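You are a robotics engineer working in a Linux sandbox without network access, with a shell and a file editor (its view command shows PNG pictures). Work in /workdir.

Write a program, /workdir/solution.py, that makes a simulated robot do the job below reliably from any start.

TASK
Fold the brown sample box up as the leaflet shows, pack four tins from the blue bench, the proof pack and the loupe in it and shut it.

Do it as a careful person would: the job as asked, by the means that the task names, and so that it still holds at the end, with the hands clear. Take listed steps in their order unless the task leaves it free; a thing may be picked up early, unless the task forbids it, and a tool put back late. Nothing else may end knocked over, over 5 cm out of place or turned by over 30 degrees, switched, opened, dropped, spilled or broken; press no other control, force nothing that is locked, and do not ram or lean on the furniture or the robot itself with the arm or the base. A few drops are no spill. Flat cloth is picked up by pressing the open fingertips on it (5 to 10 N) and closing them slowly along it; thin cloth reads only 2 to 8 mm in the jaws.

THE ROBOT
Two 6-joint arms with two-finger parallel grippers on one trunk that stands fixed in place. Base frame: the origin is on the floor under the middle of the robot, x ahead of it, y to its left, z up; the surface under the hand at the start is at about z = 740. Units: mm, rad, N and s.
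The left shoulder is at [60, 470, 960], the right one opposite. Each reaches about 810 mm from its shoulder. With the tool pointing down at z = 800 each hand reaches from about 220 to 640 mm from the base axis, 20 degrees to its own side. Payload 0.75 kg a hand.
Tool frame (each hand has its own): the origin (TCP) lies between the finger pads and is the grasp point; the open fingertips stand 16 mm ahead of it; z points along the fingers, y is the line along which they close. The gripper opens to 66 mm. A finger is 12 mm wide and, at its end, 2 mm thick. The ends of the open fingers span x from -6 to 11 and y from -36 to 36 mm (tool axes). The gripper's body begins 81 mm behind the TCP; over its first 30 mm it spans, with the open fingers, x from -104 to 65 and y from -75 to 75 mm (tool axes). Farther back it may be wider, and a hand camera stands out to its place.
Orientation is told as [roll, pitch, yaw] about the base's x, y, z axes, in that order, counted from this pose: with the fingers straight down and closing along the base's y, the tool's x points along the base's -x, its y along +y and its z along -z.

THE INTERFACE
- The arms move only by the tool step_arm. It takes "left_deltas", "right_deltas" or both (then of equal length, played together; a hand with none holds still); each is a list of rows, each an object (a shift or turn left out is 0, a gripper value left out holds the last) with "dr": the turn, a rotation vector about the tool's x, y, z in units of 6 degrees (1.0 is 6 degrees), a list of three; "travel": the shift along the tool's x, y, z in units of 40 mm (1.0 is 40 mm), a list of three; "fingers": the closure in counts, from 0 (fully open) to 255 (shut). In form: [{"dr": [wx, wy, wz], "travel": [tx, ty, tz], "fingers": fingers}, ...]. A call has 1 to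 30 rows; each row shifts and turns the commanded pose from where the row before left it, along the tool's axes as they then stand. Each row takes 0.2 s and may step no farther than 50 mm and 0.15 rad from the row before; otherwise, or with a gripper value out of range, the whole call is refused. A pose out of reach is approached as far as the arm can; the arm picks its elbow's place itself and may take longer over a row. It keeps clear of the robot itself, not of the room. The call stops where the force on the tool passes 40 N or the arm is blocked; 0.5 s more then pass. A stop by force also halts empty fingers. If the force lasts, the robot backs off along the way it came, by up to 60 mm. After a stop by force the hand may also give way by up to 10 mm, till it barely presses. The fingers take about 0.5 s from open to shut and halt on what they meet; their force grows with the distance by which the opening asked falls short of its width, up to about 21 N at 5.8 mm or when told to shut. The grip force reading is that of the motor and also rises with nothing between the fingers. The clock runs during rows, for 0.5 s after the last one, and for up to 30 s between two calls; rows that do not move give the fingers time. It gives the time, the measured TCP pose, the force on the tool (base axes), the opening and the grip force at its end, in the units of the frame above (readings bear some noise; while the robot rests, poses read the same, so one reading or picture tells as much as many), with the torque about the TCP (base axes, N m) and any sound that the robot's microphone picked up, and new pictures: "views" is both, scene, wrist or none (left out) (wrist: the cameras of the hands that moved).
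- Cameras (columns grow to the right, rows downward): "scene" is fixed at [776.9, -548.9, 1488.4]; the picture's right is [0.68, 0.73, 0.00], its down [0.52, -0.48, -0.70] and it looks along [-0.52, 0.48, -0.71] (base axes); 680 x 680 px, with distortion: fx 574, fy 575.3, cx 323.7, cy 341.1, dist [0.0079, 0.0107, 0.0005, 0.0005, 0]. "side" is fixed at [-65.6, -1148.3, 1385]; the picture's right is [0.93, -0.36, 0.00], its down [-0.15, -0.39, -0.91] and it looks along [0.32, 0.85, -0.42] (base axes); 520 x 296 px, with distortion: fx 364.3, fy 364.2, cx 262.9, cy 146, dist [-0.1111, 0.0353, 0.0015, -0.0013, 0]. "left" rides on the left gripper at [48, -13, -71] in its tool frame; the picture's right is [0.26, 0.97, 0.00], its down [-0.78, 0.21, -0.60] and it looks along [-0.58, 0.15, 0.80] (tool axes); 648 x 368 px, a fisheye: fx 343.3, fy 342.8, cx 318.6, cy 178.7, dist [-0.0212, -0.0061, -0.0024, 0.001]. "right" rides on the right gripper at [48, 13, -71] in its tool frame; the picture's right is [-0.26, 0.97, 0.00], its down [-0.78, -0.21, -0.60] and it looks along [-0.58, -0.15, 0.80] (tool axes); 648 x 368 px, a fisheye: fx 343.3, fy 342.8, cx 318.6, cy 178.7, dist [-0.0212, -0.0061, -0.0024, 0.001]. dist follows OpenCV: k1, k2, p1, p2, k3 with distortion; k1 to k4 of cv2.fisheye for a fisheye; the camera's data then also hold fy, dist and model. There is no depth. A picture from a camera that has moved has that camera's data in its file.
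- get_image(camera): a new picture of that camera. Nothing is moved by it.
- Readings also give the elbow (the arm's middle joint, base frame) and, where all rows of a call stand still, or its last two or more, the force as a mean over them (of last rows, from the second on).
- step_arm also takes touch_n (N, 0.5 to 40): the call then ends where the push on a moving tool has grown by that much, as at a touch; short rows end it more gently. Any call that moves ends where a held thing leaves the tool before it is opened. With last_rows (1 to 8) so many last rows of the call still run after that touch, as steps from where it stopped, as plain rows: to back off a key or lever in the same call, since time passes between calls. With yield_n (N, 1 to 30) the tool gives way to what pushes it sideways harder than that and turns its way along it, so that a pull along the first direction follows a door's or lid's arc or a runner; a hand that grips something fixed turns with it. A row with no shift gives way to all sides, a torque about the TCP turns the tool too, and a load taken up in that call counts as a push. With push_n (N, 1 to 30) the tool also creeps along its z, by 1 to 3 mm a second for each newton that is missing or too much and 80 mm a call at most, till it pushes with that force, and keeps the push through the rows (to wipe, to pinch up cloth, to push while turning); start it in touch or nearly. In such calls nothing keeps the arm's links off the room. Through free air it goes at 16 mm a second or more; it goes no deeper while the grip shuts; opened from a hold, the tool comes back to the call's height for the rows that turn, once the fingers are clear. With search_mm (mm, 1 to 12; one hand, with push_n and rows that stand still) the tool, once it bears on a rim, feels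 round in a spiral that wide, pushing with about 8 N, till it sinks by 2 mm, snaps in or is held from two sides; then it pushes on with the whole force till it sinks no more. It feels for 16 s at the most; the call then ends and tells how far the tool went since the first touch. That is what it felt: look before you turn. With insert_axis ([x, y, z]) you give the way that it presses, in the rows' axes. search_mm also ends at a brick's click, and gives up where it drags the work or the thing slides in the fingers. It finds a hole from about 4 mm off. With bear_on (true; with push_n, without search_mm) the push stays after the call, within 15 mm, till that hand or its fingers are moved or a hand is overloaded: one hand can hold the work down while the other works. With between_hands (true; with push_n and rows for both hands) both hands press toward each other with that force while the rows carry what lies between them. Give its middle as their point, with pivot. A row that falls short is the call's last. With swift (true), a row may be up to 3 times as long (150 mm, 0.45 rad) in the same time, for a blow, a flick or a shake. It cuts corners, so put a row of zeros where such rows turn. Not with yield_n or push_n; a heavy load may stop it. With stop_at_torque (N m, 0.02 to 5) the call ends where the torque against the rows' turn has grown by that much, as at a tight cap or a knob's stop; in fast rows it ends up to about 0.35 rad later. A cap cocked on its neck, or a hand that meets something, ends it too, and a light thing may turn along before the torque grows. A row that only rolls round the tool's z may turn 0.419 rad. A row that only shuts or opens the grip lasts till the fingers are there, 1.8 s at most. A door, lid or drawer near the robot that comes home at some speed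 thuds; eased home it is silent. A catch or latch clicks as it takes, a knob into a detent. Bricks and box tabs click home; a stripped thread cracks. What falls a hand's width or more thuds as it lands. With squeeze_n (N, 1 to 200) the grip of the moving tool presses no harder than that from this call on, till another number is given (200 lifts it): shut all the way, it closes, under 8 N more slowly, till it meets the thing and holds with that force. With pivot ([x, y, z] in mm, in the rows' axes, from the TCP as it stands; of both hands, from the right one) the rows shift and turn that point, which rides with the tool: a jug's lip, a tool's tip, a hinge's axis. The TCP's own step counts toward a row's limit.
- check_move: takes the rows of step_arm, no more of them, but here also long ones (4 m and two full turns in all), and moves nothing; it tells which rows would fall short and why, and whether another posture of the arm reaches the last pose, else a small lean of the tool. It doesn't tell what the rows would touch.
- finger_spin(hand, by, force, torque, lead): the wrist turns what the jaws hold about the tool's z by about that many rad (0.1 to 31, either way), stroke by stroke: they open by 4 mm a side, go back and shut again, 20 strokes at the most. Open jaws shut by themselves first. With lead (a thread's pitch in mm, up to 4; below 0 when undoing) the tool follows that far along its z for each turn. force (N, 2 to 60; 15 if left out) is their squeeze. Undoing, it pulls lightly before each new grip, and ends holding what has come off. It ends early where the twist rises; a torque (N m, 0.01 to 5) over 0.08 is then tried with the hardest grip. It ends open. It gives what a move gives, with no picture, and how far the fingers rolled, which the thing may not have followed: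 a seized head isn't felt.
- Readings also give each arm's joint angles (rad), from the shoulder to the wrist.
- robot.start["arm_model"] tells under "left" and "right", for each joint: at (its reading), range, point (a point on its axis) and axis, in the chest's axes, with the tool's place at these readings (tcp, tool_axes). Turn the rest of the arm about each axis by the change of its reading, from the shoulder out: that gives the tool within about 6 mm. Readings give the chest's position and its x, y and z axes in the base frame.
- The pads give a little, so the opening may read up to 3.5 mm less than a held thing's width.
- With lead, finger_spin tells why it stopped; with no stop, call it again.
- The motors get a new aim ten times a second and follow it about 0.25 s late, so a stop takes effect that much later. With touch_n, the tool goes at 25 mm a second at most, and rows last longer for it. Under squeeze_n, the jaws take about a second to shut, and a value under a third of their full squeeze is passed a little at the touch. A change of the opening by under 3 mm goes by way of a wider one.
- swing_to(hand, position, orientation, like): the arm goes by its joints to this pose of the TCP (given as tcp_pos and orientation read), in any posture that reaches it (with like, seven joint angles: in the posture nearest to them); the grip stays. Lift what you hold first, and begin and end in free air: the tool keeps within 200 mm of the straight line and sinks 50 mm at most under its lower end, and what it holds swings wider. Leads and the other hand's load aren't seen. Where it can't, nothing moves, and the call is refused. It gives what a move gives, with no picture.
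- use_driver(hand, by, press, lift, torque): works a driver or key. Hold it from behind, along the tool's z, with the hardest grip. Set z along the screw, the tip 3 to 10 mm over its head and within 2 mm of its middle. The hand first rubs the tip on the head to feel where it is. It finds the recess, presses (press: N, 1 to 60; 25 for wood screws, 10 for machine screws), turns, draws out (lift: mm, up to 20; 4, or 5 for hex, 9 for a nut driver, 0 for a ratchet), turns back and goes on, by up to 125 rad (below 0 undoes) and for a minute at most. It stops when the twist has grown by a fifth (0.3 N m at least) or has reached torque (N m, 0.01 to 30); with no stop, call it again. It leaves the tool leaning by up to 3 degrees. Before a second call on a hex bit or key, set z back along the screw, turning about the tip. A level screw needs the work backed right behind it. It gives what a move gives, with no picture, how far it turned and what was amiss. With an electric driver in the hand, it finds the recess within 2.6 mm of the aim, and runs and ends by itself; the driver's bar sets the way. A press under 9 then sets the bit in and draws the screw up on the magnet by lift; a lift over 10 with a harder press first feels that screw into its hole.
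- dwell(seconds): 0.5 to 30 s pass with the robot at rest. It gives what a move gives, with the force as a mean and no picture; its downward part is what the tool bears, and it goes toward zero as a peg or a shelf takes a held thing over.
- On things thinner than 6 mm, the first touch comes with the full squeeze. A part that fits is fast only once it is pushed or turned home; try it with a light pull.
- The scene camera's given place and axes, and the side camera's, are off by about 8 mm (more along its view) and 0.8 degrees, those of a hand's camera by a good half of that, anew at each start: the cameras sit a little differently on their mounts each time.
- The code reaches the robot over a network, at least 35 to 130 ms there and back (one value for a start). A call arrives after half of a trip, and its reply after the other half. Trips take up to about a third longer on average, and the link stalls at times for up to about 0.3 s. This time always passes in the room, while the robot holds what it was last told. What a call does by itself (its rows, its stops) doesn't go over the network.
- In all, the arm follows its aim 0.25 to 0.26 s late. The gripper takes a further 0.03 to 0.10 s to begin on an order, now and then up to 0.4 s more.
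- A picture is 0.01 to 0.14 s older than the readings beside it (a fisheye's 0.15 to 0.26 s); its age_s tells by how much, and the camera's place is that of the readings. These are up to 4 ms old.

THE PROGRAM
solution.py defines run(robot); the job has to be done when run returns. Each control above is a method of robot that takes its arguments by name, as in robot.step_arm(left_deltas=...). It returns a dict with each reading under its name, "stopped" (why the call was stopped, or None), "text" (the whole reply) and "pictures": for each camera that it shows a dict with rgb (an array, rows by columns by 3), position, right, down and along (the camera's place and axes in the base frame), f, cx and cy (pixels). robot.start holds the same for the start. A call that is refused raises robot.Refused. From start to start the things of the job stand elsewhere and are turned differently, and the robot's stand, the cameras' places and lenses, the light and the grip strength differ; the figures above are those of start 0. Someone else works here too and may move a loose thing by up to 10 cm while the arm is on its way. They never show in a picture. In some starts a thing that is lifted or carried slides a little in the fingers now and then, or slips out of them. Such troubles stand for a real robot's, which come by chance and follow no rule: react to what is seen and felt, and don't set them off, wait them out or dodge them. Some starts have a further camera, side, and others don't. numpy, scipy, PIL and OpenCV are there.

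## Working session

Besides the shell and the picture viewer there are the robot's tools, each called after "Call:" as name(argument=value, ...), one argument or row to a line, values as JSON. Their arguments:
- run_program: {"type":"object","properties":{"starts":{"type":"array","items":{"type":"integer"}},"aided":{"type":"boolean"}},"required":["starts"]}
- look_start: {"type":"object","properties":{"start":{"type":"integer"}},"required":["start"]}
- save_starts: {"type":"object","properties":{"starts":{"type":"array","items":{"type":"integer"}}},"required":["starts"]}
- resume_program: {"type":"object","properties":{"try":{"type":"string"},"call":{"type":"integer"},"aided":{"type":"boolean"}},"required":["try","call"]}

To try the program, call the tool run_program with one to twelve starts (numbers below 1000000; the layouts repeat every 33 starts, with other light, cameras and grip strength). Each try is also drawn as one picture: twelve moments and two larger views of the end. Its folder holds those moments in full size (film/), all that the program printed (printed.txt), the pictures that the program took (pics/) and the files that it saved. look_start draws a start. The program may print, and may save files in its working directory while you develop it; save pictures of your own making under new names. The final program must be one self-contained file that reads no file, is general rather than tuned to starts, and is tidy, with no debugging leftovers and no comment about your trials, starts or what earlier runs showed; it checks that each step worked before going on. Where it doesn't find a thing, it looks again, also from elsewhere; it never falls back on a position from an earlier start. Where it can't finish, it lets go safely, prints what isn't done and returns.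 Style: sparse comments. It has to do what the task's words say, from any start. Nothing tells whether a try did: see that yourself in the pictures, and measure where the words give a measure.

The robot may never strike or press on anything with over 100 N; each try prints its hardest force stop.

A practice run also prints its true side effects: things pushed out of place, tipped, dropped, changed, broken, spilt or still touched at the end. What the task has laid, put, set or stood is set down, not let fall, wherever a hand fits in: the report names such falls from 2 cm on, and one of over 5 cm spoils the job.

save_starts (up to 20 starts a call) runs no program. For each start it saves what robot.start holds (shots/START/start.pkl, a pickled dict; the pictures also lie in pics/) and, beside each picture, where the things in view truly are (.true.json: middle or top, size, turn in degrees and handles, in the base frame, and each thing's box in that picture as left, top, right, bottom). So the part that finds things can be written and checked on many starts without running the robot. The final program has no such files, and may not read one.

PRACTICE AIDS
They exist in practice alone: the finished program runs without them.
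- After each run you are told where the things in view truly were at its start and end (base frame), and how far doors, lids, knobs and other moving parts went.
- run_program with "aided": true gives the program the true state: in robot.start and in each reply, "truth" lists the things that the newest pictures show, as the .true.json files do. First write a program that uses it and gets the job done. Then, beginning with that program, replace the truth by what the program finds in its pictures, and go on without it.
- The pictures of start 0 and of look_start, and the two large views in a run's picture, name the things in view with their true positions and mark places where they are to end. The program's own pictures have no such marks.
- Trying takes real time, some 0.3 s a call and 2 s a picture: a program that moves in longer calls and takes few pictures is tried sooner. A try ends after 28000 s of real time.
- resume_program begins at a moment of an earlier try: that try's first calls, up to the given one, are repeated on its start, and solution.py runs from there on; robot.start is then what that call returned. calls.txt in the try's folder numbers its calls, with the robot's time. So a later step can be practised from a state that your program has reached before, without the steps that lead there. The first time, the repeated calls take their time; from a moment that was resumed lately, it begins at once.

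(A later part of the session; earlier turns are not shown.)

```bash
cd /workdir && sed -n 420,840p src/job.py
```

```text
    def pinch_ear(self, hand, pose):
        """Close across the ear's width, pressing, so that the inner fingertip sinks into the slit beside it."""
        arm = self.arms[hand]
        self.hold_down(OTHER[hand])
        self.rig.fly({hand: pose(60, 2)}, opening=54)
        for lean in (2, 3, 1, 2.5):
            self.rig.move(hand, pose(10, lean), step=12, opening=54, hold=1)
            self.rig.settle(hand)
            arm.want = -3 * Z
            self.rig.move(hand, pose(2, lean), step=4, hold=1)
            self.rig.move(hand, opening=0, hold=10, squeeze_n=7.5)
            arm.want = -5 * Z
            self.rig.move(hand, pose(1, 0), step=1, hold=2)
            self.rig.move(hand, hold=3, squeeze_n=200)
            self.rig.press(**{hand: 0})
            if 33 < arm.opening < 41:
                return
            self.rig.move(hand, pose(20, lean), step=4, opening=arm.opening + 4)
        self.turns.reverse()
        raise Trouble('the ear is not in the jaws')

    def slide(self, goal):
        """Draw the flat blank towards a goal by an ear; once there, and held by a far ear, bend its near side."""
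        hand, pose, way, swings = self.ear_hold(goal)
        self.let_go(hand)
        self.pinch_ear(hand, partial(pose, way[0]))
        self.stand_by(OTHER[hand])
        self.rig.move(hand, *[pose(place, 5, -3) for place in way], step=8, hold=1)
        self.box.lay(way[-1])
        bent = self.box['near side']
        if swings and bent <= 14 and self.arms[hand].opening > 33:
            self.bend_side(-1, hand)
            bent = 24
        self.rig.move(hand, pose(way[-1], 1), step=2)
        # The fingertip may be wedged in the slit, and would take the blank along.
        self.hold_down(OTHER[hand])
        self.rig.move(hand, opening=48, hold=2)
        self.rig.move(hand, pose(way[-1], 60), step=10)
        self.locate(HANDS, {'near side': (bent, 0, 48), 'far side': (self.box['far side'], 0, 24)})

    def bend_side(self, s, hand):
        """Hold a side flat on the bench while this hand swings the rest of the box up about their crease."""
        hinge = [s * SIDE, 0, CARD / 2], s * Y
        self.pin(OTHER[hand], (s * 114, 55 * SIGN[hand], CARD), opening=10, tilt=25, lean=10 * s)
        self.tip_box(hand, *hinge, 50)
        self.rig.wait(2)
        self.tip_box(hand, *hinge, -25)
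        self.let_go(OTHER[hand])
        self.tip_box(hand, *hinge, -25)

    def haul(self):
        """Bring the box within both hands' reach by its near side."""
        if not self.lies_at(self.work):
            self.stand_by('left')
            self.grab_side('right')
            (p, R), (centre, turn) = self.arms['right'].goal, self.box.frame
            way = np.linspace(self.box.place.value, self.work, 5)
            self.rig.move('right', *[Box(place).pose((p - centre) @ turn, turn.T @ R, 0 * TIP) for place in way],
                          step=8, hold=2)
            self.box.lay(self.work)
            self.locate()

    def raise_side(self, s):
        name, out = SIDES[s] + ' side', s * X
        if self.box[name] >= 76:
            return
        if s > 0:
            self.haul()
            if self.box[name] <= 14:
                self.let_go('left')
                self.grab_side('right', 32)
                self.bend_side(s, 'right')
                self.locate(HANDS, {name: (24, 0, 48)})
                self.haul()
        else:
            for _ in range(4):
                if self.box[name] <= 14 or not self.lies_at(self.near_place(), 2):
                    self.slide(self.near_place())
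        require(self.box[name] > 14, 'it lies flat again')
        crease, R = np.array([s * SIDE, -36, CARD / 2]), pointing(Y, 25, out, 10)

        def below(degrees):
            edge = crease + 43.3 * raised(degrees - 2, out)
            return edge + R[:, 2] * min(10.4, (4.5 - edge[2]) / R[2, 2])

        def arc(degrees):
            return crease + 35.3 * raised(degrees, out)

        self.pin('left', (0, 55, CARD), 18)
        first, tip = self.box[name], TIP + X * 6 - s * Y * OPEN / 2
        self.rig.fly({'right': self.at(below(first) + out * 9 + Z * 60, R, tip)}, opening=OPEN)
        go = self.guide('right', R, tip)
        go(below(first) + out * 9, step=10)
        self.rig.settle('right')
        go(below(first), step=4, push=-2 * out, hold=1)
        go(*map(below, np.linspace(first, 76, 7)), step=4, push=1.5 * Z - 4 * out)
        go(arc(85), arc(100), step=6, push=-3.5 * out)
        go(arc(120), arc(143), step=6, push=-2.5 * (out + Z), hold=1)
        go(push=-4 * out - 8.5 * Z, hold=4)
        self.rig.wait(12)
        go(arc(110), arc(80), arc(70) + Z * 45, step=10, push=0)
        self.locate(['right'], {name: (85, 0, 100), SIDES[s] + ' front ear': (-4, -40, 8),
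                                SIDES[s] + ' back ear': (-4, -40, 8)})
        require(self.box[name] >= 76, 'it does not stand')

    def fold_ear(self, su, sv):
        name = SIDES[su] + (' back ear' if sv > 0 else ' front ear')
        hand, top, seconds, enough = ('left', 155, 8, 65) if sv > 0 else ('right', 110, 0, 38)
        self.haul()
        self.let_go(hand)
        if sv > 0:
            self.pin('right', (0, -72, CARD))
        else:
            self.pin('left', (0, 68, CARD), opening=40)

        def pose(degrees, up=0):
            ear = raised(degrees, sv * Y, -su * X)
            tilt = np.interp(degrees, [90, 150], [15 * (su > 0), -8]) * (sv > 0)
            R = axes_of(-raised(tilt, Z, ear), np.cross(ear, Z) * su)
            return self.at([su * SIDE, sv * EAR, 27 + up] + ear * 42, R)

        first, rest = max(self.box[name], min(self.box[name] + 22, 14)), 0.56 * top
        self.rig.fly({hand: pose(first, 50)}, opening=OPEN)
        self.rig.move(hand, pose(first), step=15)
        self.clamp(hand, 1, 5, 'the ear')
        self.rig.move(hand, *map(pose, np.linspace(first, top, 10)[1:]), hold=1)
        self.rig.wait(seconds)
        held = self.arms[hand].opening >= 1
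        self.rig.move(hand, *map(pose, np.linspace(top, rest, 5)[1:]))
        self.rig.move(hand, opening=25, hold=1)
        self.rig.move(hand, pose(rest, 50))
        self.locate([hand], {name: (rest if held else 0, -40, 96)})
        require(self.box[name] >= enough, 'it does not stay in')

    def front_creases(self, front, top, inner):
        return {'front': (front, 0, 96), 'top': (top, 0, 96), 'inner': (inner, 0, 96)}

    def raise_front(self):
        """Stand the front wall up, and break the crease at its top between the fingers."""
        def below(degrees, off=0, up=0):
            lean = np.interp(degrees, [10, 74], [45, 10])
            _, v, z = [0, -END - off, CARD / 2 + up] + 92.3 * raised(degrees, -Y) + 18 * raised(lean - 90)
            return v, z, -lean, OPEN

        if self.box['top'] > 25:
            return
        self.haul()
        self.let_go('right')
        first = max(self.box['front'] - 4, 10)
        if self.box['front'] < 14:
            self.grab_side('left')
            self.tip_box('left', SIDE * X, Y, 14)
        self.rig.fly({'right': self.jaw_pose(0, *below(first, 32, 60), -1)}, opening=OPEN)
        self.jaws('right', [below(first, 32, 8)], side=-1, step=12)
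        self.rig.settle('right')
        self.jaws('right', [below(first, 0, 1)], side=-1)
        if self.box['front'] < 14:
            self.tip_box('left', SIDE * X, Y, -14)
        self.pin('left', (0, 68, CARD), opening=40)
        self.arms['right'].want = 2 * Y + Z
        self.jaws('right', map(below, np.linspace(first, 74, 7)[1:]), side=-1, step=6)
        self.arms['right'].want = 1.5 * Y
        self.jaws('right', [(-84.4, 85.6, -10, OPEN)], side=-1, step=6, hold=1)
        self.jaws('right', [(-85, 60, -5, 40), (-85, 42, 0, 10)], side=-1, hold=1)

        def under_crease(degrees, lean):
            _, v, z = [0, -END, CARD / 2] + 40 * raised(degrees, -Y) + CARD / 2 * raised(degrees + 90, -Y)
            return v, z, lean, 10

        self.arms['right'].want = -2 * (Y + Z)
        self.jaws('right', [under_crease(70, 10), under_crease(45, 20), under_crease(15, 30)])
        self.rig.wait(5)
        self.arms['right'].want = np.zeros(3)
        self.jaws('right', [under_crease(45, 10)])
        self.jaws('right', [(-95, 70, 5, 30), (-95, 105, 0, 30)], step=10)
        self.locate(['right'], self.front_creases(35, 49, 0))
        require(self.box['front'] > 15 and self.box['top'] > 25, 'it does not stand')

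    def roll_inner_wall(self):
        arm = self.arms['right']
        self.pin('left', (0, 68, CARD), opening=40)
        self.rig.heard = ''
        self.rig.fly({'right': self.jaw_pose(0, -125, 105, -15, OPEN)}, opening=OPEN)
        self.jaws('right', [(-125, 70, -15, OPEN)], step=12)
        self.jaws('right', [(-85, 79, -15, OPEN), (-53, 72, -15, OPEN), (-43, 60, -15, OPEN), (-40, 46, -15, OPEN)])
        for key in ((-41, 36, -8, 43), (-46, 26, -4, 38), (-53, 16, 0, 31), (-56, 7, 0, 27), (-72, 7, 0, 11)):
            self.jaws('right', [key])
        for _ in range(3):
            self.rig.move('right', opening=0, hold=3)
            pinched = arm.opening < 11
            self.rig.move('right', opening=40 if pinched else 24, hold=3)
            if pinched:
                break
        self.jaws('right', [(-50, 90, 0, OPEN)], step=15)
        if pinched:
            self.rig.fly({'right': self.at(WALL_TOP + Z * 25, pointing(Y))}, opening=0)
            go = self.guide('right', pointing(Y))
            go(WALL_TOP + [0, 1, 8], step=8)
            self.rig.settle('right')
            go(WALL_TOP + [0, 1, 1], step=4)
            for force in (6, 12, 20):
                go(push=-force * Z, hold=4)
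            self.rig.press(right=0)
            go(WALL_TOP + Z * 45)
        self.locate(['right'], self.front_creases(90, 90, 90))
        require(pinched and self.box['front'] > 80, 'its tabs are not in their slots')

    def raise_back(self):
        """Tip the box towards its front, which lifts the lid's edge off the bench, and get a finger under it."""
        if self.box['back'] > 30:
            return
        self.haul()
        self.let_go('left')
        self.rig.fly({'left': self.jaw_pose(0, 335, 110, 45, OPEN)}, opening=OPEN)
        self.grab_front()
        self.rig.press(right=-3 * Z)

        def swing(*keys, radius=205, step=12):
            self.jaws('left', [(*on_lid(angle, 0, radius - WALL)[1:], lean, min(OPEN, 36 + lean))
                               for angle, lean in keys], step=step)

        self.jaws('left', [(335, 30, 45, OPEN)], step=20)
        self.tip_box('right', -83 * Y, X, 15)
        self.jaws('left', [(295, 20, 45, OPEN)], step=8)
        self.tip_box('right', -83 * Y, X, -15)
        self.rig.press(right=-15 * Z)
        swing((15, 45), (30, 45), (45, 40), (60, 30), (80, 15), (100, 5))
        self.rig.wait(8)
        swing((75, 15), (55, 35), (42, 35), step=25)
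        swing((44, 35), radius=270, step=25)
        self.box.expect('lid', 0, 3)
        self.box.expect('flap', 0, 5)
        self.locate(['left'], {'back': (43, 0, 96)})
        require(self.box['back'] > 30, 'it does not stand')

    def crease(self, name, pose, top, enough, away):
        """Take a panel of the raised lid in the left jaws, bend it well past square and let it spring back."""
        first, rest = max(self.box[name], 0), 0.57 * top
        self.rig.fly({'left': backed(pose(first), away)}, opening=OPEN)
        self.rig.move('left', pose(first), step=15)
        self.clamp('left', 1, 5, 'it')
        self.rig.move('left', *map(pose, np.linspace(first, top, 10)[1:]), hold=1)
        self.rig.wait(6)
        held = self.arms['left'].opening >= 1
        self.rig.move('left', *map(pose, np.linspace(top, rest, 5)[1:]))
        self.rig.move('left', opening=35, hold=2)
        self.rig.move('left', backed(pose(rest), away))
        self.locate(['left'], {'back': (self.box['back'], 0, 96), name: (rest if held else 0, 0, 96)})
        require(self.box[name] > enough, 'it does not stay in')

    def fold_wing(self, s):
        name, back, lid = SIDES[s] + ' wing', self.box['back'], self.box['lid']

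        def pose(degrees):
            wing = partial(raised, flat=s * X, up=raised(back + lid + 90))
            fingers = -raised(np.interp(degrees, [50, 135], [0, 28]), raised(back + lid), wing(degrees))
            return self.at(on_lid(back, lid, 104, s * WING) + 21 * wing(degrees), axes_of(fingers, -wing(degrees + 90)))

        if self.box[name] <= 55:
            self.grab_front()
            self.rig.press(right=-15 * Z)
            self.crease(name, pose, 138, 55, 110)

    def fold_flap(self):
        start = self.box['back'] + 0.77 * self.box['lid']

        def pose(degrees):
            back = np.interp(degrees, [0, 130], [start, 15])
            point = on_lid(back, 0, LID) + 8 * raised(back + degrees)
            return self.at(point, pointing(X, 0, Y, 90 - back - degrees))

        if self.box['flap'] <= 58:
            self.pin('right', WALL_TOP + X * 10, 12)
            self.crease('flap', pose, 130, 58, 70)
        self.locate(['right'])
        self.haul()

    def corner(self, slope, lean, u, along, swing, dip, finger, lift=0.0):
        """One fingertip on the lid; the other lies 'swing' degrees round from its front and 'dip' degrees under it."""
        normal = raised(slope - 90)
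        other = raised(-dip, raised(swing, raised(slope), X), normal)
        R = axes_of(other * (raised(lean) @ other) - raised(lean), -other * finger)
        point = on_lid(90, slope - 90, along, u) + (CARD / 2 + lift + 6 * abs(R[:, 0] @ normal)) * normal
        return self.at(point, R, TIP + Y * finger * OPEN / 2)

    def far_wing(self, slope, inset, along=95, swing=90, dip=20, lift=0):
        return self.corner(slope, np.interp(slope, [131, 153], [41, 50]), 31.5 - inset, along, swing, dip, 1, lift)

    def near_wing(self, slope, inset, lift=2):
        return self.corner(slope, np.interp(slope, [131, 152], [85, 100]), inset - 31.5, 105, -90, 20, -1, lift)

    def tuck_wings(self, slope):
        """Swing the lid over, and lower it with both wings pressed in; the left hand stays on it."""
        def behind(slope, along=125):
            back = min(slope, 90)
            return *(on_lid(back, slope - back, along) - CARD / 2 * raised(slope + 90))[1:], 45, OPEN

        rig, left, right, far_wing, near_wing = self.rig, *self.arms.values(), self.far_wing, self.near_wing
        if slope < 95:
            self.haul()
            self.pin('right', WALL_TOP + X * 10, 12)
            rig.fly({'left': self.jaw_pose(-10, 300, 200, 20, OPEN)})
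            self.jaws('left', [behind(max(slope - 5, 5), 190)], u=-10, step=25)
            self.jaws('left', [behind(max(slope - 5, 5)), behind(slope + 15)], u=-10, step=14)
            self.jaws('left', [behind(angle) for angle in np.linspace(slope + 30, 131, 6)], u=38, step=12)
            rig.move('left', far_wing(131, -7, 125, 0, -8), far_wing(131, -7, 120, 45, -8),
                     far_wing(131, -12, 110, 90, -8), far_wing(131, -12))
            self.holds.pop('right')
            rig.press(right=0)
            rig.move('right', self.at([0, -120, 75], pointing(Y, 40)), self.at([-70, -120, 190], pointing(Y, 10)))
        else:
            rig.fly({'left': far_wing(131, -12, lift=70), 'right': self.at([-70, -120, 190], pointing(Y, 10))})
            rig.move('left', far_wing(131, -12), step=10)
        rig.move('right', near_wing(131, -12, 50))
        rig.move('right', near_wing(131, -12), step=10)
        left.want, right.want = -3 * X, 3 * X
        rig.together((far_wing(131, 4), near_wing(131, 4)), hold=1)
        rig.together(*[(far_wing(angle, 4), near_wing(angle, 4)) for angle in (138, 146, 153)])
        require(left.pose[0][2] < left.goal[0][2] + 9, 'a wing is caught on a side wall')
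        left.want, right.want = np.zeros(3), np.zeros(3)
        rig.together((far_wing(153, -10), near_wing(153, -10)))
        rig.move('right', near_wing(153, -10, 60))

    def shut(self):
        def flap(slope, inset, lift=0, dip=18):
            return self.corner(slope, slope - 80, -30, 92 - inset, 0, dip, -1, lift)

        rig, left, right = self.rig, *self.arms.values()
        self.locate(HANDS, {'back': (self.box['back'], 0, 96), 'lid': (self.box['lid'], 0, 96)})
        slope = self.box['back'] + 0.75 * self.box['lid']
        wings_out = self.box['back'] + self.box['lid'] < 139
        if wings_out:
            self.tuck_wings(slope)
            rig.move('right', flap(151, -22, 60))
        else:
            rig.fly({'right': flap(151, -22, 60)})
        rig.move('right', flap(151, -22, 20), step=10)
        rig.settle('right')
        rig.move('right', flap(155, -22), step=6)
        go = self.guide('left', pointing(Y, -40), TIP + X * 6)
        if wings_out:
            rig.move('left', self.far_wing(153, -10, lift=25), step=8)
            rig.move('left', backed(left.goal, 40))
            go([40, 90, 110], [0, 115, 70])
        else:
            rig.fly({'left': self.at([0, 120, 90], pointing(Y, -40))})
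        go([-30, 100, 27], step=12)
        rig.settle('left')
        go([-30, 84, 27], step=4)

        left.want, right.want = -1.5 * Y, 1.5 * Y
        rig.move('right', flap(158, -18), flap(159, 2), step=5, hold=1)
        right.want = 1.5 * Y - 2 * Z
        rig.move('right', flap(166, 2), flap(171, 2), flap(174, 3, 0, 11), flap(177, 3, 0, 4), step=4)
        require(right.pose[0][2] < right.goal[0][2] + 9, 'the flap is caught on the front wall')
        left.want, right.want = np.zeros(3), -3 * Z
        rig.move('right', flap(179, 0, 0, -4), flap(180, -3, 0, -10), step=5)
        rig.press(right=-8 * Z)
        rig.wait(10)
        rig.press(right=0)
        rig.together((self.at([0, 130, 80], pointing(Y, -40)), lifted(right.goal, 90)), step=20)
        rig.wait(3)
        for name in ('far wing', 'near wing', 'flap', 'far back ear', 'near back ear'):
            self.box.expect(name, 90, 1)
        self.locate(HANDS, {'lid': (90, 0, 96), 'back': (86, 72, 96)})
        require(self.box['back'] + self.box['lid'] > 172, 'the lid springs up again')

    def steps(self):
        yield 'find the blank and the things', self.survey, ()
        yield 'make room round the blank', self.make_room, None
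        for s, side in SIDES.items():
            yield f'raise the {side} side', partial(self.raise_side, s), [side + ' side']
        for (sv, end), (su, side) in itertools.product(((1, 'back'), (-1, 'front')), SIDES.items()):
            yield f'fold the {side} {end} ear in', partial(self.fold_ear, su, sv), [f'{side} {end} ear']
        yield 'raise the front wall', self.raise_front, ['front', 'top']
        yield 'roll the inner wall over', self.roll_inner_wall, ['front', 'top', 'inner']
        yield 'raise the back wall', self.raise_back, ['back']
        for s in (1, -1):
            yield f'fold the {SIDES[s]} wing in', partial(self.fold_wing, s), ['back', SIDES[s] + ' wing']
        yield 'fold the flap in', self.fold_flap, ['back', 'flap']
        total = sum(WANTED.values())
        for count in range(1, total + 1):
            yield f'pack thing {count} of {total}', partial(self.pack, count), None
        yield 'shut the lid', self.shut, ['back', 'lid']

    def look_again(self, creases):
        """After a mishap: the box with the creases that were being worked, or else the loose things."""
        self.retreat()
        if self.bench:
            self.locate(HANDS, {name: (self.box[name], 0, 96) for name in creases or ()})
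        if creases is None:
            if self.box['front'] > 80:
                self.count_packed('right')
            self.scan()

    def insist(self, what, step, creases):
        for attempt in range(TRIES):
            try:
                if attempt:
                    self.look_again(creases)
                step()
                return True
            except Trouble as trouble:
                print(f'Could not {what}: {trouble}')
        return False


def run(robot):
    folder = Folder(robot)
    steps = list(folder.steps())
    while steps and folder.insist(*steps[0]):
        steps.pop(0)
    if steps:
        try:
            folder.retreat()
        except Trouble as trouble:
            print(f'Could not draw the hands back: {trouble}')
        print('Not done: ' + '; '.join(step[0] for step in steps))
    else:
        print('The box is folded, packed and shut.')
```

```bash
cd /workdir && cat src/arms.py src/dev.py; cat mk.py
```

```text
STIFFNESS = np.array([43.0, 230, 230, 78, 45, 10])
SAG = np.array([0, 2.0, 2.5, 6, 10, 0]) / 1000
LAG = np.array([2.4, 3.4, 6.2, 3.7, 2.7, 2.5]) / 1000
LAG_BY_LOAD = np.array([0, 1.35, 0, 0, 0, 0]) / 1000
TIP = np.array([2.5, 0.0, 16.0])
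OPEN = 66.0


class Trouble(Exception):
    pass


def require(condition, complaint):
    if not condition:
        raise Trouble(complaint)


def pointing(ahead, tilt=0.0, out=Y, lean=0.0):
    """Fingers down, the camera facing 'ahead' and the fingers tilted that way, the hand leaning over to 'out'."""
    ahead = unit(ahead)
    return (rot(np.cross(Z, unit(out)) * np.radians(lean)) @ rot(np.cross(ahead, Z) * np.radians(tilt))
            @ np.c_[-ahead, np.cross(Z, ahead), -Z])


def axes_of(fingers, jaws):
    fingers = unit(fingers)
    jaws = unit(jaws - fingers * (jaws @ fingers))
    return np.c_[np.cross(jaws, fingers), jaws, fingers]


def blend(a, b, t):
    return a[0] + (b[0] - a[0]) * t, a[1] @ rot(rotvec(a[1].T @ b[1]) * t)


def strides(a, b, step, turn):
    return max(np.linalg.norm(b[0] - a[0]) / step, np.linalg.norm(rotvec(a[1].T @ b[1])) / turn)


def line(a, b, step=25.0, turn=0.11):
    count = int(strides(a, b, step, turn)) + 1
    return [blend(a, b, (i + 1) / count) for i in range(count)]


def reachable(hand, pose):
    q = inverse(hand, *pose)
    return q is not None and (q > Q_LOW + [0, 0, 0.26, 0.6, 2.1, 0.1]).all() and (q < Q_HIGH - 0.1).all()


class Arm:
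    """One arm: 'aim' is what its motors were told, 'goal' the true pose that is meant, 'want' the push to exert."""

    def __init__(self, name, reply):
        self.name = name
        self.joints = Unknown([0.02, 0.008, 0.008, 0.025, 0.03, 0.03])
        self.read(reply)
        self.asked = self.opening
        self.halted()
        self.rest()

    def halted(self):
        q = inverse(self.name, *self.seen, near=self.q)
        q = self.q if q is None else q
        self.aim = chain(self.name, q - SAG * gravity(self.name, q))[:2]
        self.push, self.stale = np.zeros(3), True

    def read(self, reply):
        self.seen = (np.array(reply[self.name + '_tcp_pos']),
                     Rot.from_euler('xyz', reply[self.name + '_orientation']).as_matrix() @ DOWN)
        self.q = np.delete(reply[self.name + '_joint angles'], 2)
        self.opening = reply[self.name + '_opening']

    def rest(self):
        self.goal, self.q_goal = self.pose, self.q + self.joints.value
        self.lead, self.trim, self.push, self.want = np.zeros(6), np.zeros(3), np.zeros(3), np.zeros(3)

    @property
    def pose(self):
        p, R = chain(self.name, self.q + self.joints.value + FLEX * gravity(self.name, self.q))[:2]
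        return p + self.seen[0] - chain(self.name, self.q)[0], R

    def angles(self, pose, near=None):
        q = inverse(self.name, pose[0] + self.trim, pose[1], near)
        require(q is not None and (q > Q_LOW).all() and (q < Q_HIGH).all(), f'the {self.name} arm cannot reach there')
        return q

    def row(self, pose, opening=None):
        """The row that brings the soft joints to this pose, in spite of sag and friction."""
        change = self.want - self.push
        self.push = self.push + change * min(1, 3 / (np.linalg.norm(change) + 1e-9))
        q = self.angles(pose, self.q_goal)
        load = gravity(self.name, q)
        self.lead = np.clip(self.lead + (q - self.q_goal) / 0.002, -1, 1)
        points, axes = chain(self.name, q)[2:]
        torque = np.cross(axes, pose[0] + pose[1] @ TIP - points) @ self.push / 1000
        told = (q - self.joints.value - (SAG + FLEX) * load + torque / STIFFNESS
                + self.lead * (LAG + LAG_BY_LOAD * np.abs(load)))
        aim = chain(self.name, np.clip(told, Q_LOW, Q_HIGH))[:2]
        p, R = blend(self.aim, aim, 1 / max(1, strides(self.aim, aim, 49, 0.148)))
        row = {'travel': (self.aim[1].T @ (p - self.aim[0]) / 40).tolist(),
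               'dr': (rotvec(self.aim[1].T @ R) / np.radians(6)).tolist()}
        if opening is not None and abs(opening - self.asked) > 3.2:
            self.asked = opening
            row['fingers'] = float(np.clip(255 * (1 - opening / OPEN), 0, 255))
        self.aim, self.goal, self.q_goal, self.stale = (p, R), pose, q, False
        return row


class Rig:
    def __init__(self, robot):
        self.robot = robot
        self.arms = {hand: Arm(hand, robot.start) for hand in HANDS}
        self.reply, self.heard = robot.start, ''

    def take(self, reply):
        self.reply = reply
        self.heard += str(reply.get('heard') or '')
        for arm in self.arms.values():
            arm.read(reply)

    def wait(self, seconds):
        if seconds:
            self.take(self.robot.dwell(seconds=seconds))

    def send(self, paths, openings, **call):
        before = [dict(vars(arm)) for arm in self.arms.values()]
        try:
            for hand, arm in self.arms.items():
                if hand in paths:
                    call[hand + '_deltas'] = [arm.row(*each) for each in zip(paths[hand], openings)]
                elif arm.stale or not np.allclose(arm.push, arm.want):
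                    call[hand + '_deltas'] = [arm.row(arm.goal) for _ in openings]
            self.take(self.robot.step_arm(**call))
        except (Trouble, self.robot.Refused) as refusal:
            for arm, state in zip(self.arms.values(), before):
                vars(arm).update(state)
            raise Trouble(str(refusal))
        stop = self.reply['stopped'] or ' '.join(key for key in self.reply if 'out of reach' in key)
        if stop:
            for arm in self.arms.values():
                arm.halted()
        return stop

    def follow(self, paths, opening=None, hold=0, carrying=False, **options):
        """Play one pose a row for each hand named."""
        count = max(len(path) for path in paths.values()) + hold
        paths = {hand: path + [path[-1] if path else self.arms[hand].goal] * count for hand, path in paths.items()}
        openings = opening + opening[-1:] * hold if isinstance(opening, list) else [opening] * count
        first = 0
        while first < count:
            last = min(count, first + 30)
            stop = self.send({hand: path[first:last] for hand, path in paths.items()}, openings[first:last],
                             **(options if last == count else {}))
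            require(not stop or 'left the tool' in stop and not carrying, stop)
            played = re.search(r'row (\d+)', stop)
            first = min(first + int(played[1]), count - 1) if played else last

    def move(self, hand, *poses, step=25.0, **options):
        path = [self.arms[hand].goal]
        for pose in poses:
            path += line(path[-1], pose, step)
        self.follow({hand: path[1:]}, **options)

    def together(self, *pairs, step=6.0, **options):
        paths = {hand: [self.arms[hand].goal] for hand in HANDS}
        for pair in pairs:
            legs = [(paths[hand][-1], pose) for hand, pose in zip(HANDS, pair)]
            count = max(len(line(*leg, step)) for leg in legs)
            for hand, leg in zip(HANDS, legs):
                paths[hand] += [blend(*leg, (i + 1) / count) for i in range(count)]
        self.follow({hand: path[1:] for hand, path in paths.items()}, **options)

    def fly(self, poses, **options):
        """Go through free air, all joints turning evenly."""
        paths = {}
        for hand, pose in poses.items():
            arm = self.arms[hand]
            arm.trim = np.zeros(3)
            ends = arm.q_goal, arm.angles(pose)
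            rough = [chain(hand, q)[:2] for q in np.linspace(*ends, 9)]
            count = int(8 * max(strides(a, b, 32, 0.135) for a, b in zip(rough, rough[1:]))) + 2
            paths[hand] = [chain(hand, q)[:2] for q in np.linspace(*ends, count)[1:]]
        self.follow(paths, **options)

    def anchor(self, hand):
        """Tell the robot the aim outright, since a row that fell short leaves it unknown."""
        p, R = self.arms[hand].aim
        try:
            self.take(self.robot.swing_to(hand=hand, position=p.tolist(),
                                          orientation=Rot.from_matrix(R @ DOWN).as_euler('xyz').tolist()))
        except self.robot.Refused:
            self.arms[hand].halted()

    def settle(self, hand):
        arm = self.arms[hand]
        for _ in range(3):
            miss = arm.goal[0] - arm.pose[0]
            if np.linalg.norm(miss) < 1.2:
                return
            arm.trim = np.clip(arm.trim + 0.8 * miss, -8, 8)
            self.move(hand, hold=1)

    def press(self, **forces):
        for hand, force in forces.items():
            self.arms[hand].want = np.zeros(3) + force
        change = max(np.linalg.norm(arm.want - arm.push) for arm in self.arms.values())
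        if change > 0.01:
            self.follow({hand: [] for hand in forces}, hold=1 + int(change / 3))


import pickle,base64,zlib,traceback,sys,time
np.set_printoptions(suppress=True,linewidth=200)
LOG=[];CALL=[0];SPY=[None]
def log(*a): LOG.append(' '.join(map(str,a)))
def f1(v): return '('+','.join('%.1f'%x for x in v)+')'
def f0(v): return '('+','.join('%.0f'%x for x in v)+')'
TN={'back wall':'back','lid':'lid','lid flap':'flap','inner wall':'inner','front wall':'front','wall top':'top','left lid wing':'nw','right lid wing':'fw','left side':'ns','right side':'fs','left back ear':'nbe','right back ear':'fbe','left front ear':'nfe','right front ear':'ffe'}
def short(n): return n if ' ' not in n else ''.join(w[0] for w in n.split())
def truthline(reply):
    T=reply.get('truth') or []
    o=' '.join(sorted({'%s=%.0f'%(TN.get(t['name'][17:],t['name']),t['now']) for t in T if abs(t.get('now',0))>1.9}))
    b=['box %d %d %d y%d t%d'%(*t['centre'],t['yaw'],t['tilt']) for t in T if t['name']=='brown sample box'][:1]
    return ' '.join(b+[o])
def run(robot):
    mock=type(robot).__name__=='Mock'
    g=Folder(robot);states={};first=0
    if STATE:
        class U(pickle.Unpickler):
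            def persistent_load(s,n): return globals()[n]
        first,CALL[0],d=U(__import__('io').BytesIO(zlib.decompress(base64.b64decode(STATE)))).load();vars(g).update(d);g.rig.arms=g.arms;g.fixtures=Room(g.bench,None,[])
        for a in g.arms.values(): a.read(robot.start)
    take=g.rig.take
    def take2(reply):
        take(reply);CALL[0]+=1
        fr=[f for f in traceback.extract_stack() if hasattr(Folder,f.name) and f.name not in('insist','__init__')]
        s='%d %.0fs %s'%(CALL[0],reply['time_s'],'>'.join('%s:%d'%(f.name,f.lineno-getattr(Folder,f.name).__code__.co_firstlineno) for f in fr[-2:]))
        for h,a in g.arms.items():
            key=(tuple(a.goal[0].round(1)),a.asked,tuple(a.want))
            if g.box and getattr(a,'last',None)!=key:
                c,B=g.box.frame;t=lambda P:B.T@(P[0]+P[1]@TIP-c)
                s+=' %s%s e%s F%s w%.1f'%(h[0].upper(),f0(t(a.goal)),f1(t(a.pose)-t(a.goal)),f0(reply[h+'_ft_force']),a.opening)
            a.last=key
        if reply.get('heard'): s+=' HEARD '+str(reply['heard'])
        if reply['stopped']: s+=' STOP '+reply['stopped'][:70]
        for k in reply:
            if 'out of reach' in k: s+=' SHORT '+k+str(reply[k])[:200]
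        if SPY[0] and reply.get('pictures'): s+=' | '+truthline(reply)
        log(s)
    g.rig.take=take2
    send=g.rig.send
    g.rig.send=lambda p,o,**k:send(p,o,**({'views':SPY[0]} if SPY[0] and not mock else {})|k)
    loc=g.locate
    def locate(*a,**k):
        V=loc(*a,**k)
        log('  LOC',f1(g.box.place.value*[1,1,57.3]),' '.join(sorted('%s=%.0f'%(short(n),g.box[n]) for n in NAMES if abs(g.box[n])>1.9)),'mis %.3f'%misfit(g.box,V),[len(v.misses) for v in V])
        log('  TRU',truthline(g.rig.reply))
        REC.append((CALL[0],a,k,dump(g.box),{n:({q:w for q,w in p.items() if q!='rgb'}) for n,p in g.rig.reply['pictures'].items()},{q:w for q,w in g.rig.reply.items() if q not in('pictures','text')}))
        return V
    def dump(o):
        class P(pickle.Pickler):
            def persistent_id(s,x): return x.__name__ if isinstance(x,type) and x.__name__ in('Box','Unknown','Arm','Camera','Bench','Thing','Room') else None
        b=__import__('io').BytesIO();P(b,2).dump(o);return zlib.compress(b.getvalue())
    REC=[]
    if mock: robot.attach(g,globals())
    else: g.locate=locate
    steps=list(g.steps())
    try:
        for i,st in list(enumerate(steps))[first:LAST]:
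            states[i]=mock or (CALL[0],dump((i,CALL[0],{k:v for k,v in vars(g).items() if k not in('rig','fixtures') and not callable(v)})))
            log('STEP',i,st[0],'call',CALL[0]);SPY[0]='scene' if i in SPIED else None
            def step():
                try: st[1]()
                except Trouble as e: log('  TROUBLE',e);raise
            ok=g.insist(st[0],step,st[2])
            if i<2 or st[2] is None:
                log('  THINGS',' '.join(t.kind[0]+f0(t.xy)+'%.2f'%t.score for t in g.things),'PACKED',' '.join(t.kind[0]+f0(t.xy)+'%.2f'%t.score for t in g.packed))
            if i==0 and ok: log('  CAL',*[f1(np.degrees(a.joints.value)) for a in g.arms.values()],'edge',g.bench.edge,'box',f1(g.box.place.value*[1,1,57.3]),truthline(g.rig.reply))
            if not ok: print('FAILED',i,st[0]);break
        else: print('END OK %.0f s'%g.rig.reply['time_s'])
    except Exception as e:
        print('EXC',repr(e)[:200]);log(traceback.format_exc())
        if mock: raise
    if not mock:
        open('log.txt','w').write('\n'.join(LOG)+'\n');pickle.dump(states,open('states.pkl','wb'));pickle.dump(REC,open('rec.pkl','wb'))
# mk.py final | mk.py [last=N] [tries=N] [run=047_start33 step=K]
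import sys,pickle,base64
o=dict(a.split('=') for a in sys.argv[1:] if '=' in a)
s=''.join(open(f'src/{f}.py').read() for f in('kin','arms','sight','things','bench','job'))
if 'final' not in sys.argv:
    st=None
    if 'run' in o:
        call,b=pickle.load(open(f"runs/{o['run']}/states.pkl",'rb'))[int(o['step'])];st=base64.b64encode(b);print('resume at call',call)
    s+=open('src/dev.py').read()+f"STATE={st!r}\nLAST={o.get('last',99)}\nSPIED=[{o.get('spy','')}]\n"+(f"TRIES={o['tries']}\n" if 'tries' in o else '')
    if 'add' in o: s+=open(o['add']).read()
open('solution.py','w').write(s)
```

```bash
cd /workdir && awk '/STEP 8/,0' runs/051_start90/log.txt | cut -c1-230 | head -90
```

```text
STEP 8 raise the front wall call 190
191 437s grab:4>let_go:2 L(-0,65,7) e(1.4,-3.1,-0.0) F(-2,1,4) w39.9 | box 362 -7 741 y0 t0 fbe=88 fs=84 nbe=86 ns=87
192 438s grab:4>let_go:6 L(-0,65,87) e(-3.8,-0.8,-2.7) F(4,-5,-6) w39.9 | box 362 -7 741 y0 t0 fbe=88 fs=84 nbe=86 nfe=54 ns=87
193 440s grab_side:1>grab:5 L(-98,35,80) e(-1.0,0.3,-3.6) F(-4,10,1) w39.9 | box 362 -7 741 y0 t0 fbe=88 fs=84 nbe=86 nfe=54 ns=87
194 442s grab_side:1>grab:6 L(-98,35,27) e(-0.8,0.5,-1.4) F(1,1,4) w39.9 | box 362 -7 741 y0 t0 fbe=88 nbe=86 nfe=54 ns=87
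195 442s grab_side:1>grab:7 | box 362 -7 741 y0 t0 fbe=88 nbe=86 nfe=54 ns=87
196 443s grab_side:1>grab:7 | box 362 -7 741 y0 t0 fbe=88 nbe=86 nfe=54 ns=87
197 444s grab_side:1>grab:7 | box 362 -7 741 y0 t0 fbe=88 nbe=86 nfe=54 ns=87
198 445s grab:8>clamp:1 L(-98,35,27) e(1.4,0.1,0.2) F(4,-8,0) w1.9 | box 362 -7 742 y0 t0 fbe=88 nbe=86 nfe=54 ns=90
199 447s raise_front:14>tip_box:4 L(-86,35,73) e(2.7,0.6,1.1) F(-7,10,2) w1.9 | box 367 -6 769 y0 t13 fbe=88 nbe=86 nfe=54 ns=92
200 451s raise_front:15 R(-0,-168,88) e(-1.5,-2.5,-2.8) F(1,-0,3) w66.1 | box 367 -7 769 y0 t13 ffe=55 nbe=86 nfe=54 ns=92
201 453s raise_front:16>jaws:7 R(-0,-168,36) e(-3.0,-3.4,-2.0) F(-6,-3,6) w66.1 | box 367 -7 769 y0 t13 ffe=55 nbe=86 nfe=54 ns=92
202 454s raise_front:17 | box 367 -7 769 y0 t13 ffe=55 nbe=86 nfe=54 ns=92
203 456s raise_front:18>jaws:7 R(-0,-136,29) e(1.5,0.6,-0.8) F(-6,-5,5) w66.1 | box 367 -7 769 y0 t13 ffe=55 nbe=86 nfe=54 ns=92
204 458s raise_front:20>tip_box:4 L(-98,35,27) e(3.2,0.0,1.8) F(1,-1,4) w1.9 | box 365 -6 743 y1 t1 ffe=55 front=5 inner=4 nbe=86 nfe=55 ns=89 top=5
205 459s pin:3>let_go:4 L(-98,35,27) e(1.5,0.3,1.2) F(1,0,2) w38.0 | box 365 -5 745 y1 t2 ffe=54 front=3 inner=2 nbe=86 nfe=55 ns=87 top=2
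206 460s pin:3>let_go:6 L(-98,35,84) e(1.0,0.4,2.1) F(-0,-1,-6) w38.0 | box 365 -5 745 y1 t2 ffe=54 front=3 inner=2 nbe=86 nfe=55 ns=87 top=2
207 462s raise_front:21>pin:5 L(0,64,84) e(-0.5,4.4,-4.3) F(2,-2,2) w38.0 | box 365 -5 745 y1 t2 fbe=88 ffe=54 front=3 inner=2 nbe=86 nfe=55 top=2
208 464s raise_front:21>pin:7 L(0,64,15) e(1.5,1.3,-1.6) F(-5,4,4) w38.0 | box 365 -5 745 y1 t2 fbe=88 ffe=54 front=3 inner=2 nbe=86 nfe=55 top=2
209 464s raise_front:21>pin:8 | box 365 -5 745 y1 t2 fbe=88 ffe=54 front=3 inner=2 nbe=86 nfe=55 top=2
210 465s raise_front:21>pin:8 | box 365 -5 745 y1 t2 fbe=88 ffe=54 front=3 inner=2 nbe=86 nfe=55 top=2
211 466s raise_front:21>pin:8 | box 365 -5 745 y1 t2 fbe=88 ffe=54 front=3 inner=2 nbe=86 nfe=55 top=2
212 467s raise_front:21>pin:9 L(0,64,7) e(-0.5,-0.2,1.2) F(-4,4,7) w38.0 | box 365 -5 745 y1 t2 fbe=88 ffe=54 front=3 inner=2 nbe=86 nfe=55 top=2
213 469s raise_front:21>pin:10 L(0,64,7) e(3.0,0.4,-0.3) F(-2,0,24) w38.0 | box 365 -5 741 y1 t0 fbe=88 ffe=54 front=8 inner=3 nbe=86 nfe=54 top=4
214 473s raise_front:23>jaws:7 R(-0,-71,78) e(-1.9,1.9,-1.8) F(-8,-12,-1) w66.1 | box 365 -5 741 y1 t0 fbe=88 ffe=80 front=69 inner=6 nbe=86 nfe=80 top=7
215 475s raise_front:25>jaws:7 R(-0,-52,91) e(0.2,0.2,-3.3) F(-8,-12,-0) w66.1 | box 365 -5 741 y1 t0 fbe=88 ffe=87 front=83 inner=5 nbe=86 nfe=87 top=6
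216 478s raise_front:26>jaws:7 R(-0,-80,42) e(2.5,0.8,-1.7) F(-4,-9,3) w10.6 | box 365 -5 741 y1 t0 fbe=88 ffe=88 front=86 nbe=86 nfe=88
217 481s raise_front:33>jaws:7 R(-0,-124,16) e(1.8,1.1,-1.0) F(-7,-8,7) w10.6 | box 365 -5 741 y1 t0 fbe=88 ffe=56 front=13 inner=9 nbe=86 nfe=56 top=87
218 486s raise_front:34
219 488s raise_front:36>jaws:7 R(-0,-114,32) e(3.5,-7.6,-5.8) F(-7,-10,4) w10.3 STOP stopped in row 4 (right hand): the held thing left the tool; the comma | box 365 -5 741 y1 t0 fbe=88 ffe=55 front=29 inner=4 nbe=86 nfe=55 top=66
220 489s raise_front:36>jaws:7 | box 365 -5 741 y1 t0 fbe=88 ffe=55 front=29 inner=4 nbe=86 nfe=54 top=65
221 491s raise_front:37>jaws:7 R(-0,-110,105) e(1.2,3.7,-4.9) F(9,10,-3) w29.6 | box 365 -5 741 y1 t0 fbe=88 ffe=57 front=34 nbe=86 nfe=58 top=49
222 495s locate:2>look:2 R(-3,-278,219) e(-1.1,3.2,-3.3) F(8,5,-0) w65.7 | box 365 -5 741 y1 t0 fbe=88 front=34 fs=67 nbe=86 ns=68
  LOC (369.2,-9.3,-0.0) fbe=87 ffe=62 front=34 fs=68 inner=-3 nbe=87 nfe=62 ns=69 top=52 mis 0.005 [254, 278]
  TRU box 365 -5 741 y1 t0 fbe=88 front=34 fs=67 nbe=86 ns=68
STEP 9 roll the inner wall over call 222
223 499s roll_inner_wall:4 R(-0,-157,96) e(0.0,-0.1,-4.1) F(-3,-3,3) w65.7
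224 500s roll_inner_wall:5>jaws:7 R(-0,-157,61) e(-1.0,-1.0,-4.7) F(2,-1,6) w65.4
225 505s roll_inner_wall:6>jaws:7 R(-0,-72,37) e(5.2,-12.5,-6.5) F(-5,-10,12) w66.1
226 506s roll_inner_wall:8>jaws:7 R(-0,-62,33) e(9.4,-16.4,-8.5) F(-9,-16,8) w44.1
227 508s roll_inner_wall:8>jaws:7 R(-0,-65,25) e(9.7,-14.4,-7.6) F(-7,-14,8) w38.8
228 509s roll_inner_wall:8>jaws:7 R(-0,-68,16) e(9.6,-12.5,-5.3) F(-7,-13,7) w32.3
229 510s roll_inner_wall:8>jaws:7 R(-0,-69,7) e(9.9,-12.2,1.3) F(-0,-6,18) w28.9
230 511s roll_inner_wall:8>jaws:7 R(-0,-77,7) e(9.5,-4.3,1.6) F(10,10,2) w12.5
231 512s roll_inner_wall:10 R(-0,-77,7) e(5.6,0.6,3.7) F(7,7,1) w0.0
232 514s roll_inner_wall:12 R(-0,-77,7) e(4.0,3.4,4.9) F(0,1,-0) w39.9
233 516s roll_inner_wall:15>jaws:7 R(-0,-83,90) e(-0.5,-1.9,-8.5) F(1,0,-6) w66.1
234 519s roll_inner_wall:17 R(0,-78,73) e(0.1,-0.7,-7.6) F(-5,-7,2) w0.0
235 520s roll_inner_wall:19 R(0,-77,56) e(-1.5,-2.3,-7.7) F(0,0,2) w0.0
236 521s roll_inner_wall:20
237 522s roll_inner_wall:20
238 522s roll_inner_wall:21 R(0,-77,49) e(-0.6,-1.8,-0.4) F(1,2,4) w0.0
239 524s roll_inner_wall:23 R(0,-77,49) e(-4.2,-5.8,-11.0) F(-3,-4,2) w0.0
240 525s roll_inner_wall:23 R(0,-77,49) e(-5.8,-9.0,-18.1) F(0,1,3) w0.0
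241 527s roll_inner_wall:23 R(0,-77,49) e(-10.7,-14.8,-27.5) F(2,2,3) w0.0
242 529s roll_inner_wall:24 R(0,-77,49) e(-6.2,-8.5,-18.8) F(4,5,-5) w0.0
243 530s roll_inner_wall:25 R(0,-78,93) e(0.7,1.3,-1.2) F(2,0,-6) w0.0
244 532s locate:2>look:2 R(-9,-280,219) e(1.5,1.0,-2.1) F(9,5,-0) w65.7
  LOC (370.5,-7.7,0.7) fbe=87 ffe=62 front=16 fs=77 inner=67 nbe=87 nfe=62 ns=80 top=32 mis 0.005 [311, 288]
  TRU box 366 -3 741 y1 t0 fbe=88 front=14 fs=77 nbe=86 ns=80
  TROUBLE its tabs are not in their slots
245 534s look_again:2>retreat:6 L(4,60,7) e(-0.5,0.4,0.1) F(3,-2,5) w52.1 R(-13,-281,217) e(-0.3,-0.1,0.0) F(8,5,-1) w65.7
246 537s look_again:2>retreat:11 L(-16,131,187) e(1.5,-0.5,-1.6) F(1,-2,-6) w52.1
247 539s look_again:2>retreat:12 L(-7,297,219) e(0.3,-2.0,0.6) F(2,-1,-6) w66.1
248 540s look_again:2>retreat:13
249 541s look_again:2>retreat:6
250 542s look_again:2>retreat:12 R(-14,-282,219) e(1.4,0.3,-2.6) F(9,5,1) w65.7
251 542s look_again:2>retreat:13
252 544s locate:2>look:2
  LOC (370.0,-7.3,0.7) fbe=87 ffe=62 front=15 fs=77 inner=61 nbe=87 nfe=62 ns=80 top=38 mis 0.003 [266, 377, 327]
  TRU box 366 -3 741 y1 t0 front=14 inner=5 nfe=61 top=92
253 547s roll_inner_wall:2>pin:5 L(0,64,84) e(-1.1,-2.6,-1.7) F(1,-0,3) w39.9
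254 549s roll_inner_wall:2>pin:7 L(-0,64,15) e(-0.9,-1.9,-0.1) F(-6,4,6) w39.9
255 550s roll_inner_wall:2>pin:8
256 550s roll_inner_wall:2>pin:8
257 551s roll_inner_wall:2>pin:8
258 552s roll_inner_wall:2>pin:9 L(-0,64,7) e(0.5,1.0,2.0) F(-3,4,6) w39.9
259 554s roll_inner_wall:2>pin:10 L(-0,64,7) e(3.1,-0.3,-0.3) F(-4,3,23) w39.9
260 558s roll_inner_wall:4 R(-0,-157,96) e(1.3,1.5,1.0) F(-4,-3,2) w65.7
261 559s roll_inner_wall:5>jaws:7 R(-0,-157,61) e(-0.8,1.6,-0.9) F(2,0,3) w65.7
262 564s roll_inner_wall:6>jaws:7 R(-0,-72,37) e(0.8,-2.4,0.0) F(-6,-8,6) w65.7
263 565s roll_inner_wall:8>jaws:7 R(-0,-62,33) e(3.4,-7.2,-0.6) F(-10,-14,7) w44.1
264 567s roll_inner_wall:8>jaws:7 R(-0,-65,25) e(4.1,-6.6,-0.4) F(-8,-14,6) w38.8
265 568s roll_inner_wall:8>jaws:7 R(-0,-68,16) e(4.4,-5.1,1.8) F(-7,-12,5) w31.5
266 569s roll_inner_wall:8>jaws:7 R(-0,-69,7) e(4.7,-4.9,3.7) F(-5,-9,12) w27.0
267 570s roll_inner_wall:8>jaws:7 R(-0,-77,7) e(5.1,-0.6,3.2) F(9,11,-4) w11.0
268 571s roll_inner_wall:10 R(-0,-77,7) e(5.7,-1.7,4.1) F(9,9,-2) w0.0
269 572s roll_inner_wall:12 R(-0,-77,7) e(3.2,1.7,5.5) F(7,9,-0) w39.9
270 574s roll_inner_wall:15>jaws:7 R(-0,-83,90) e(0.3,-0.4,-0.6) F(1,1,-7) w65.7
271 577s roll_inner_wall:17 R(-0,-78,73) e(1.6,-0.7,0.8) F(-4,-5,2) w0.0
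```

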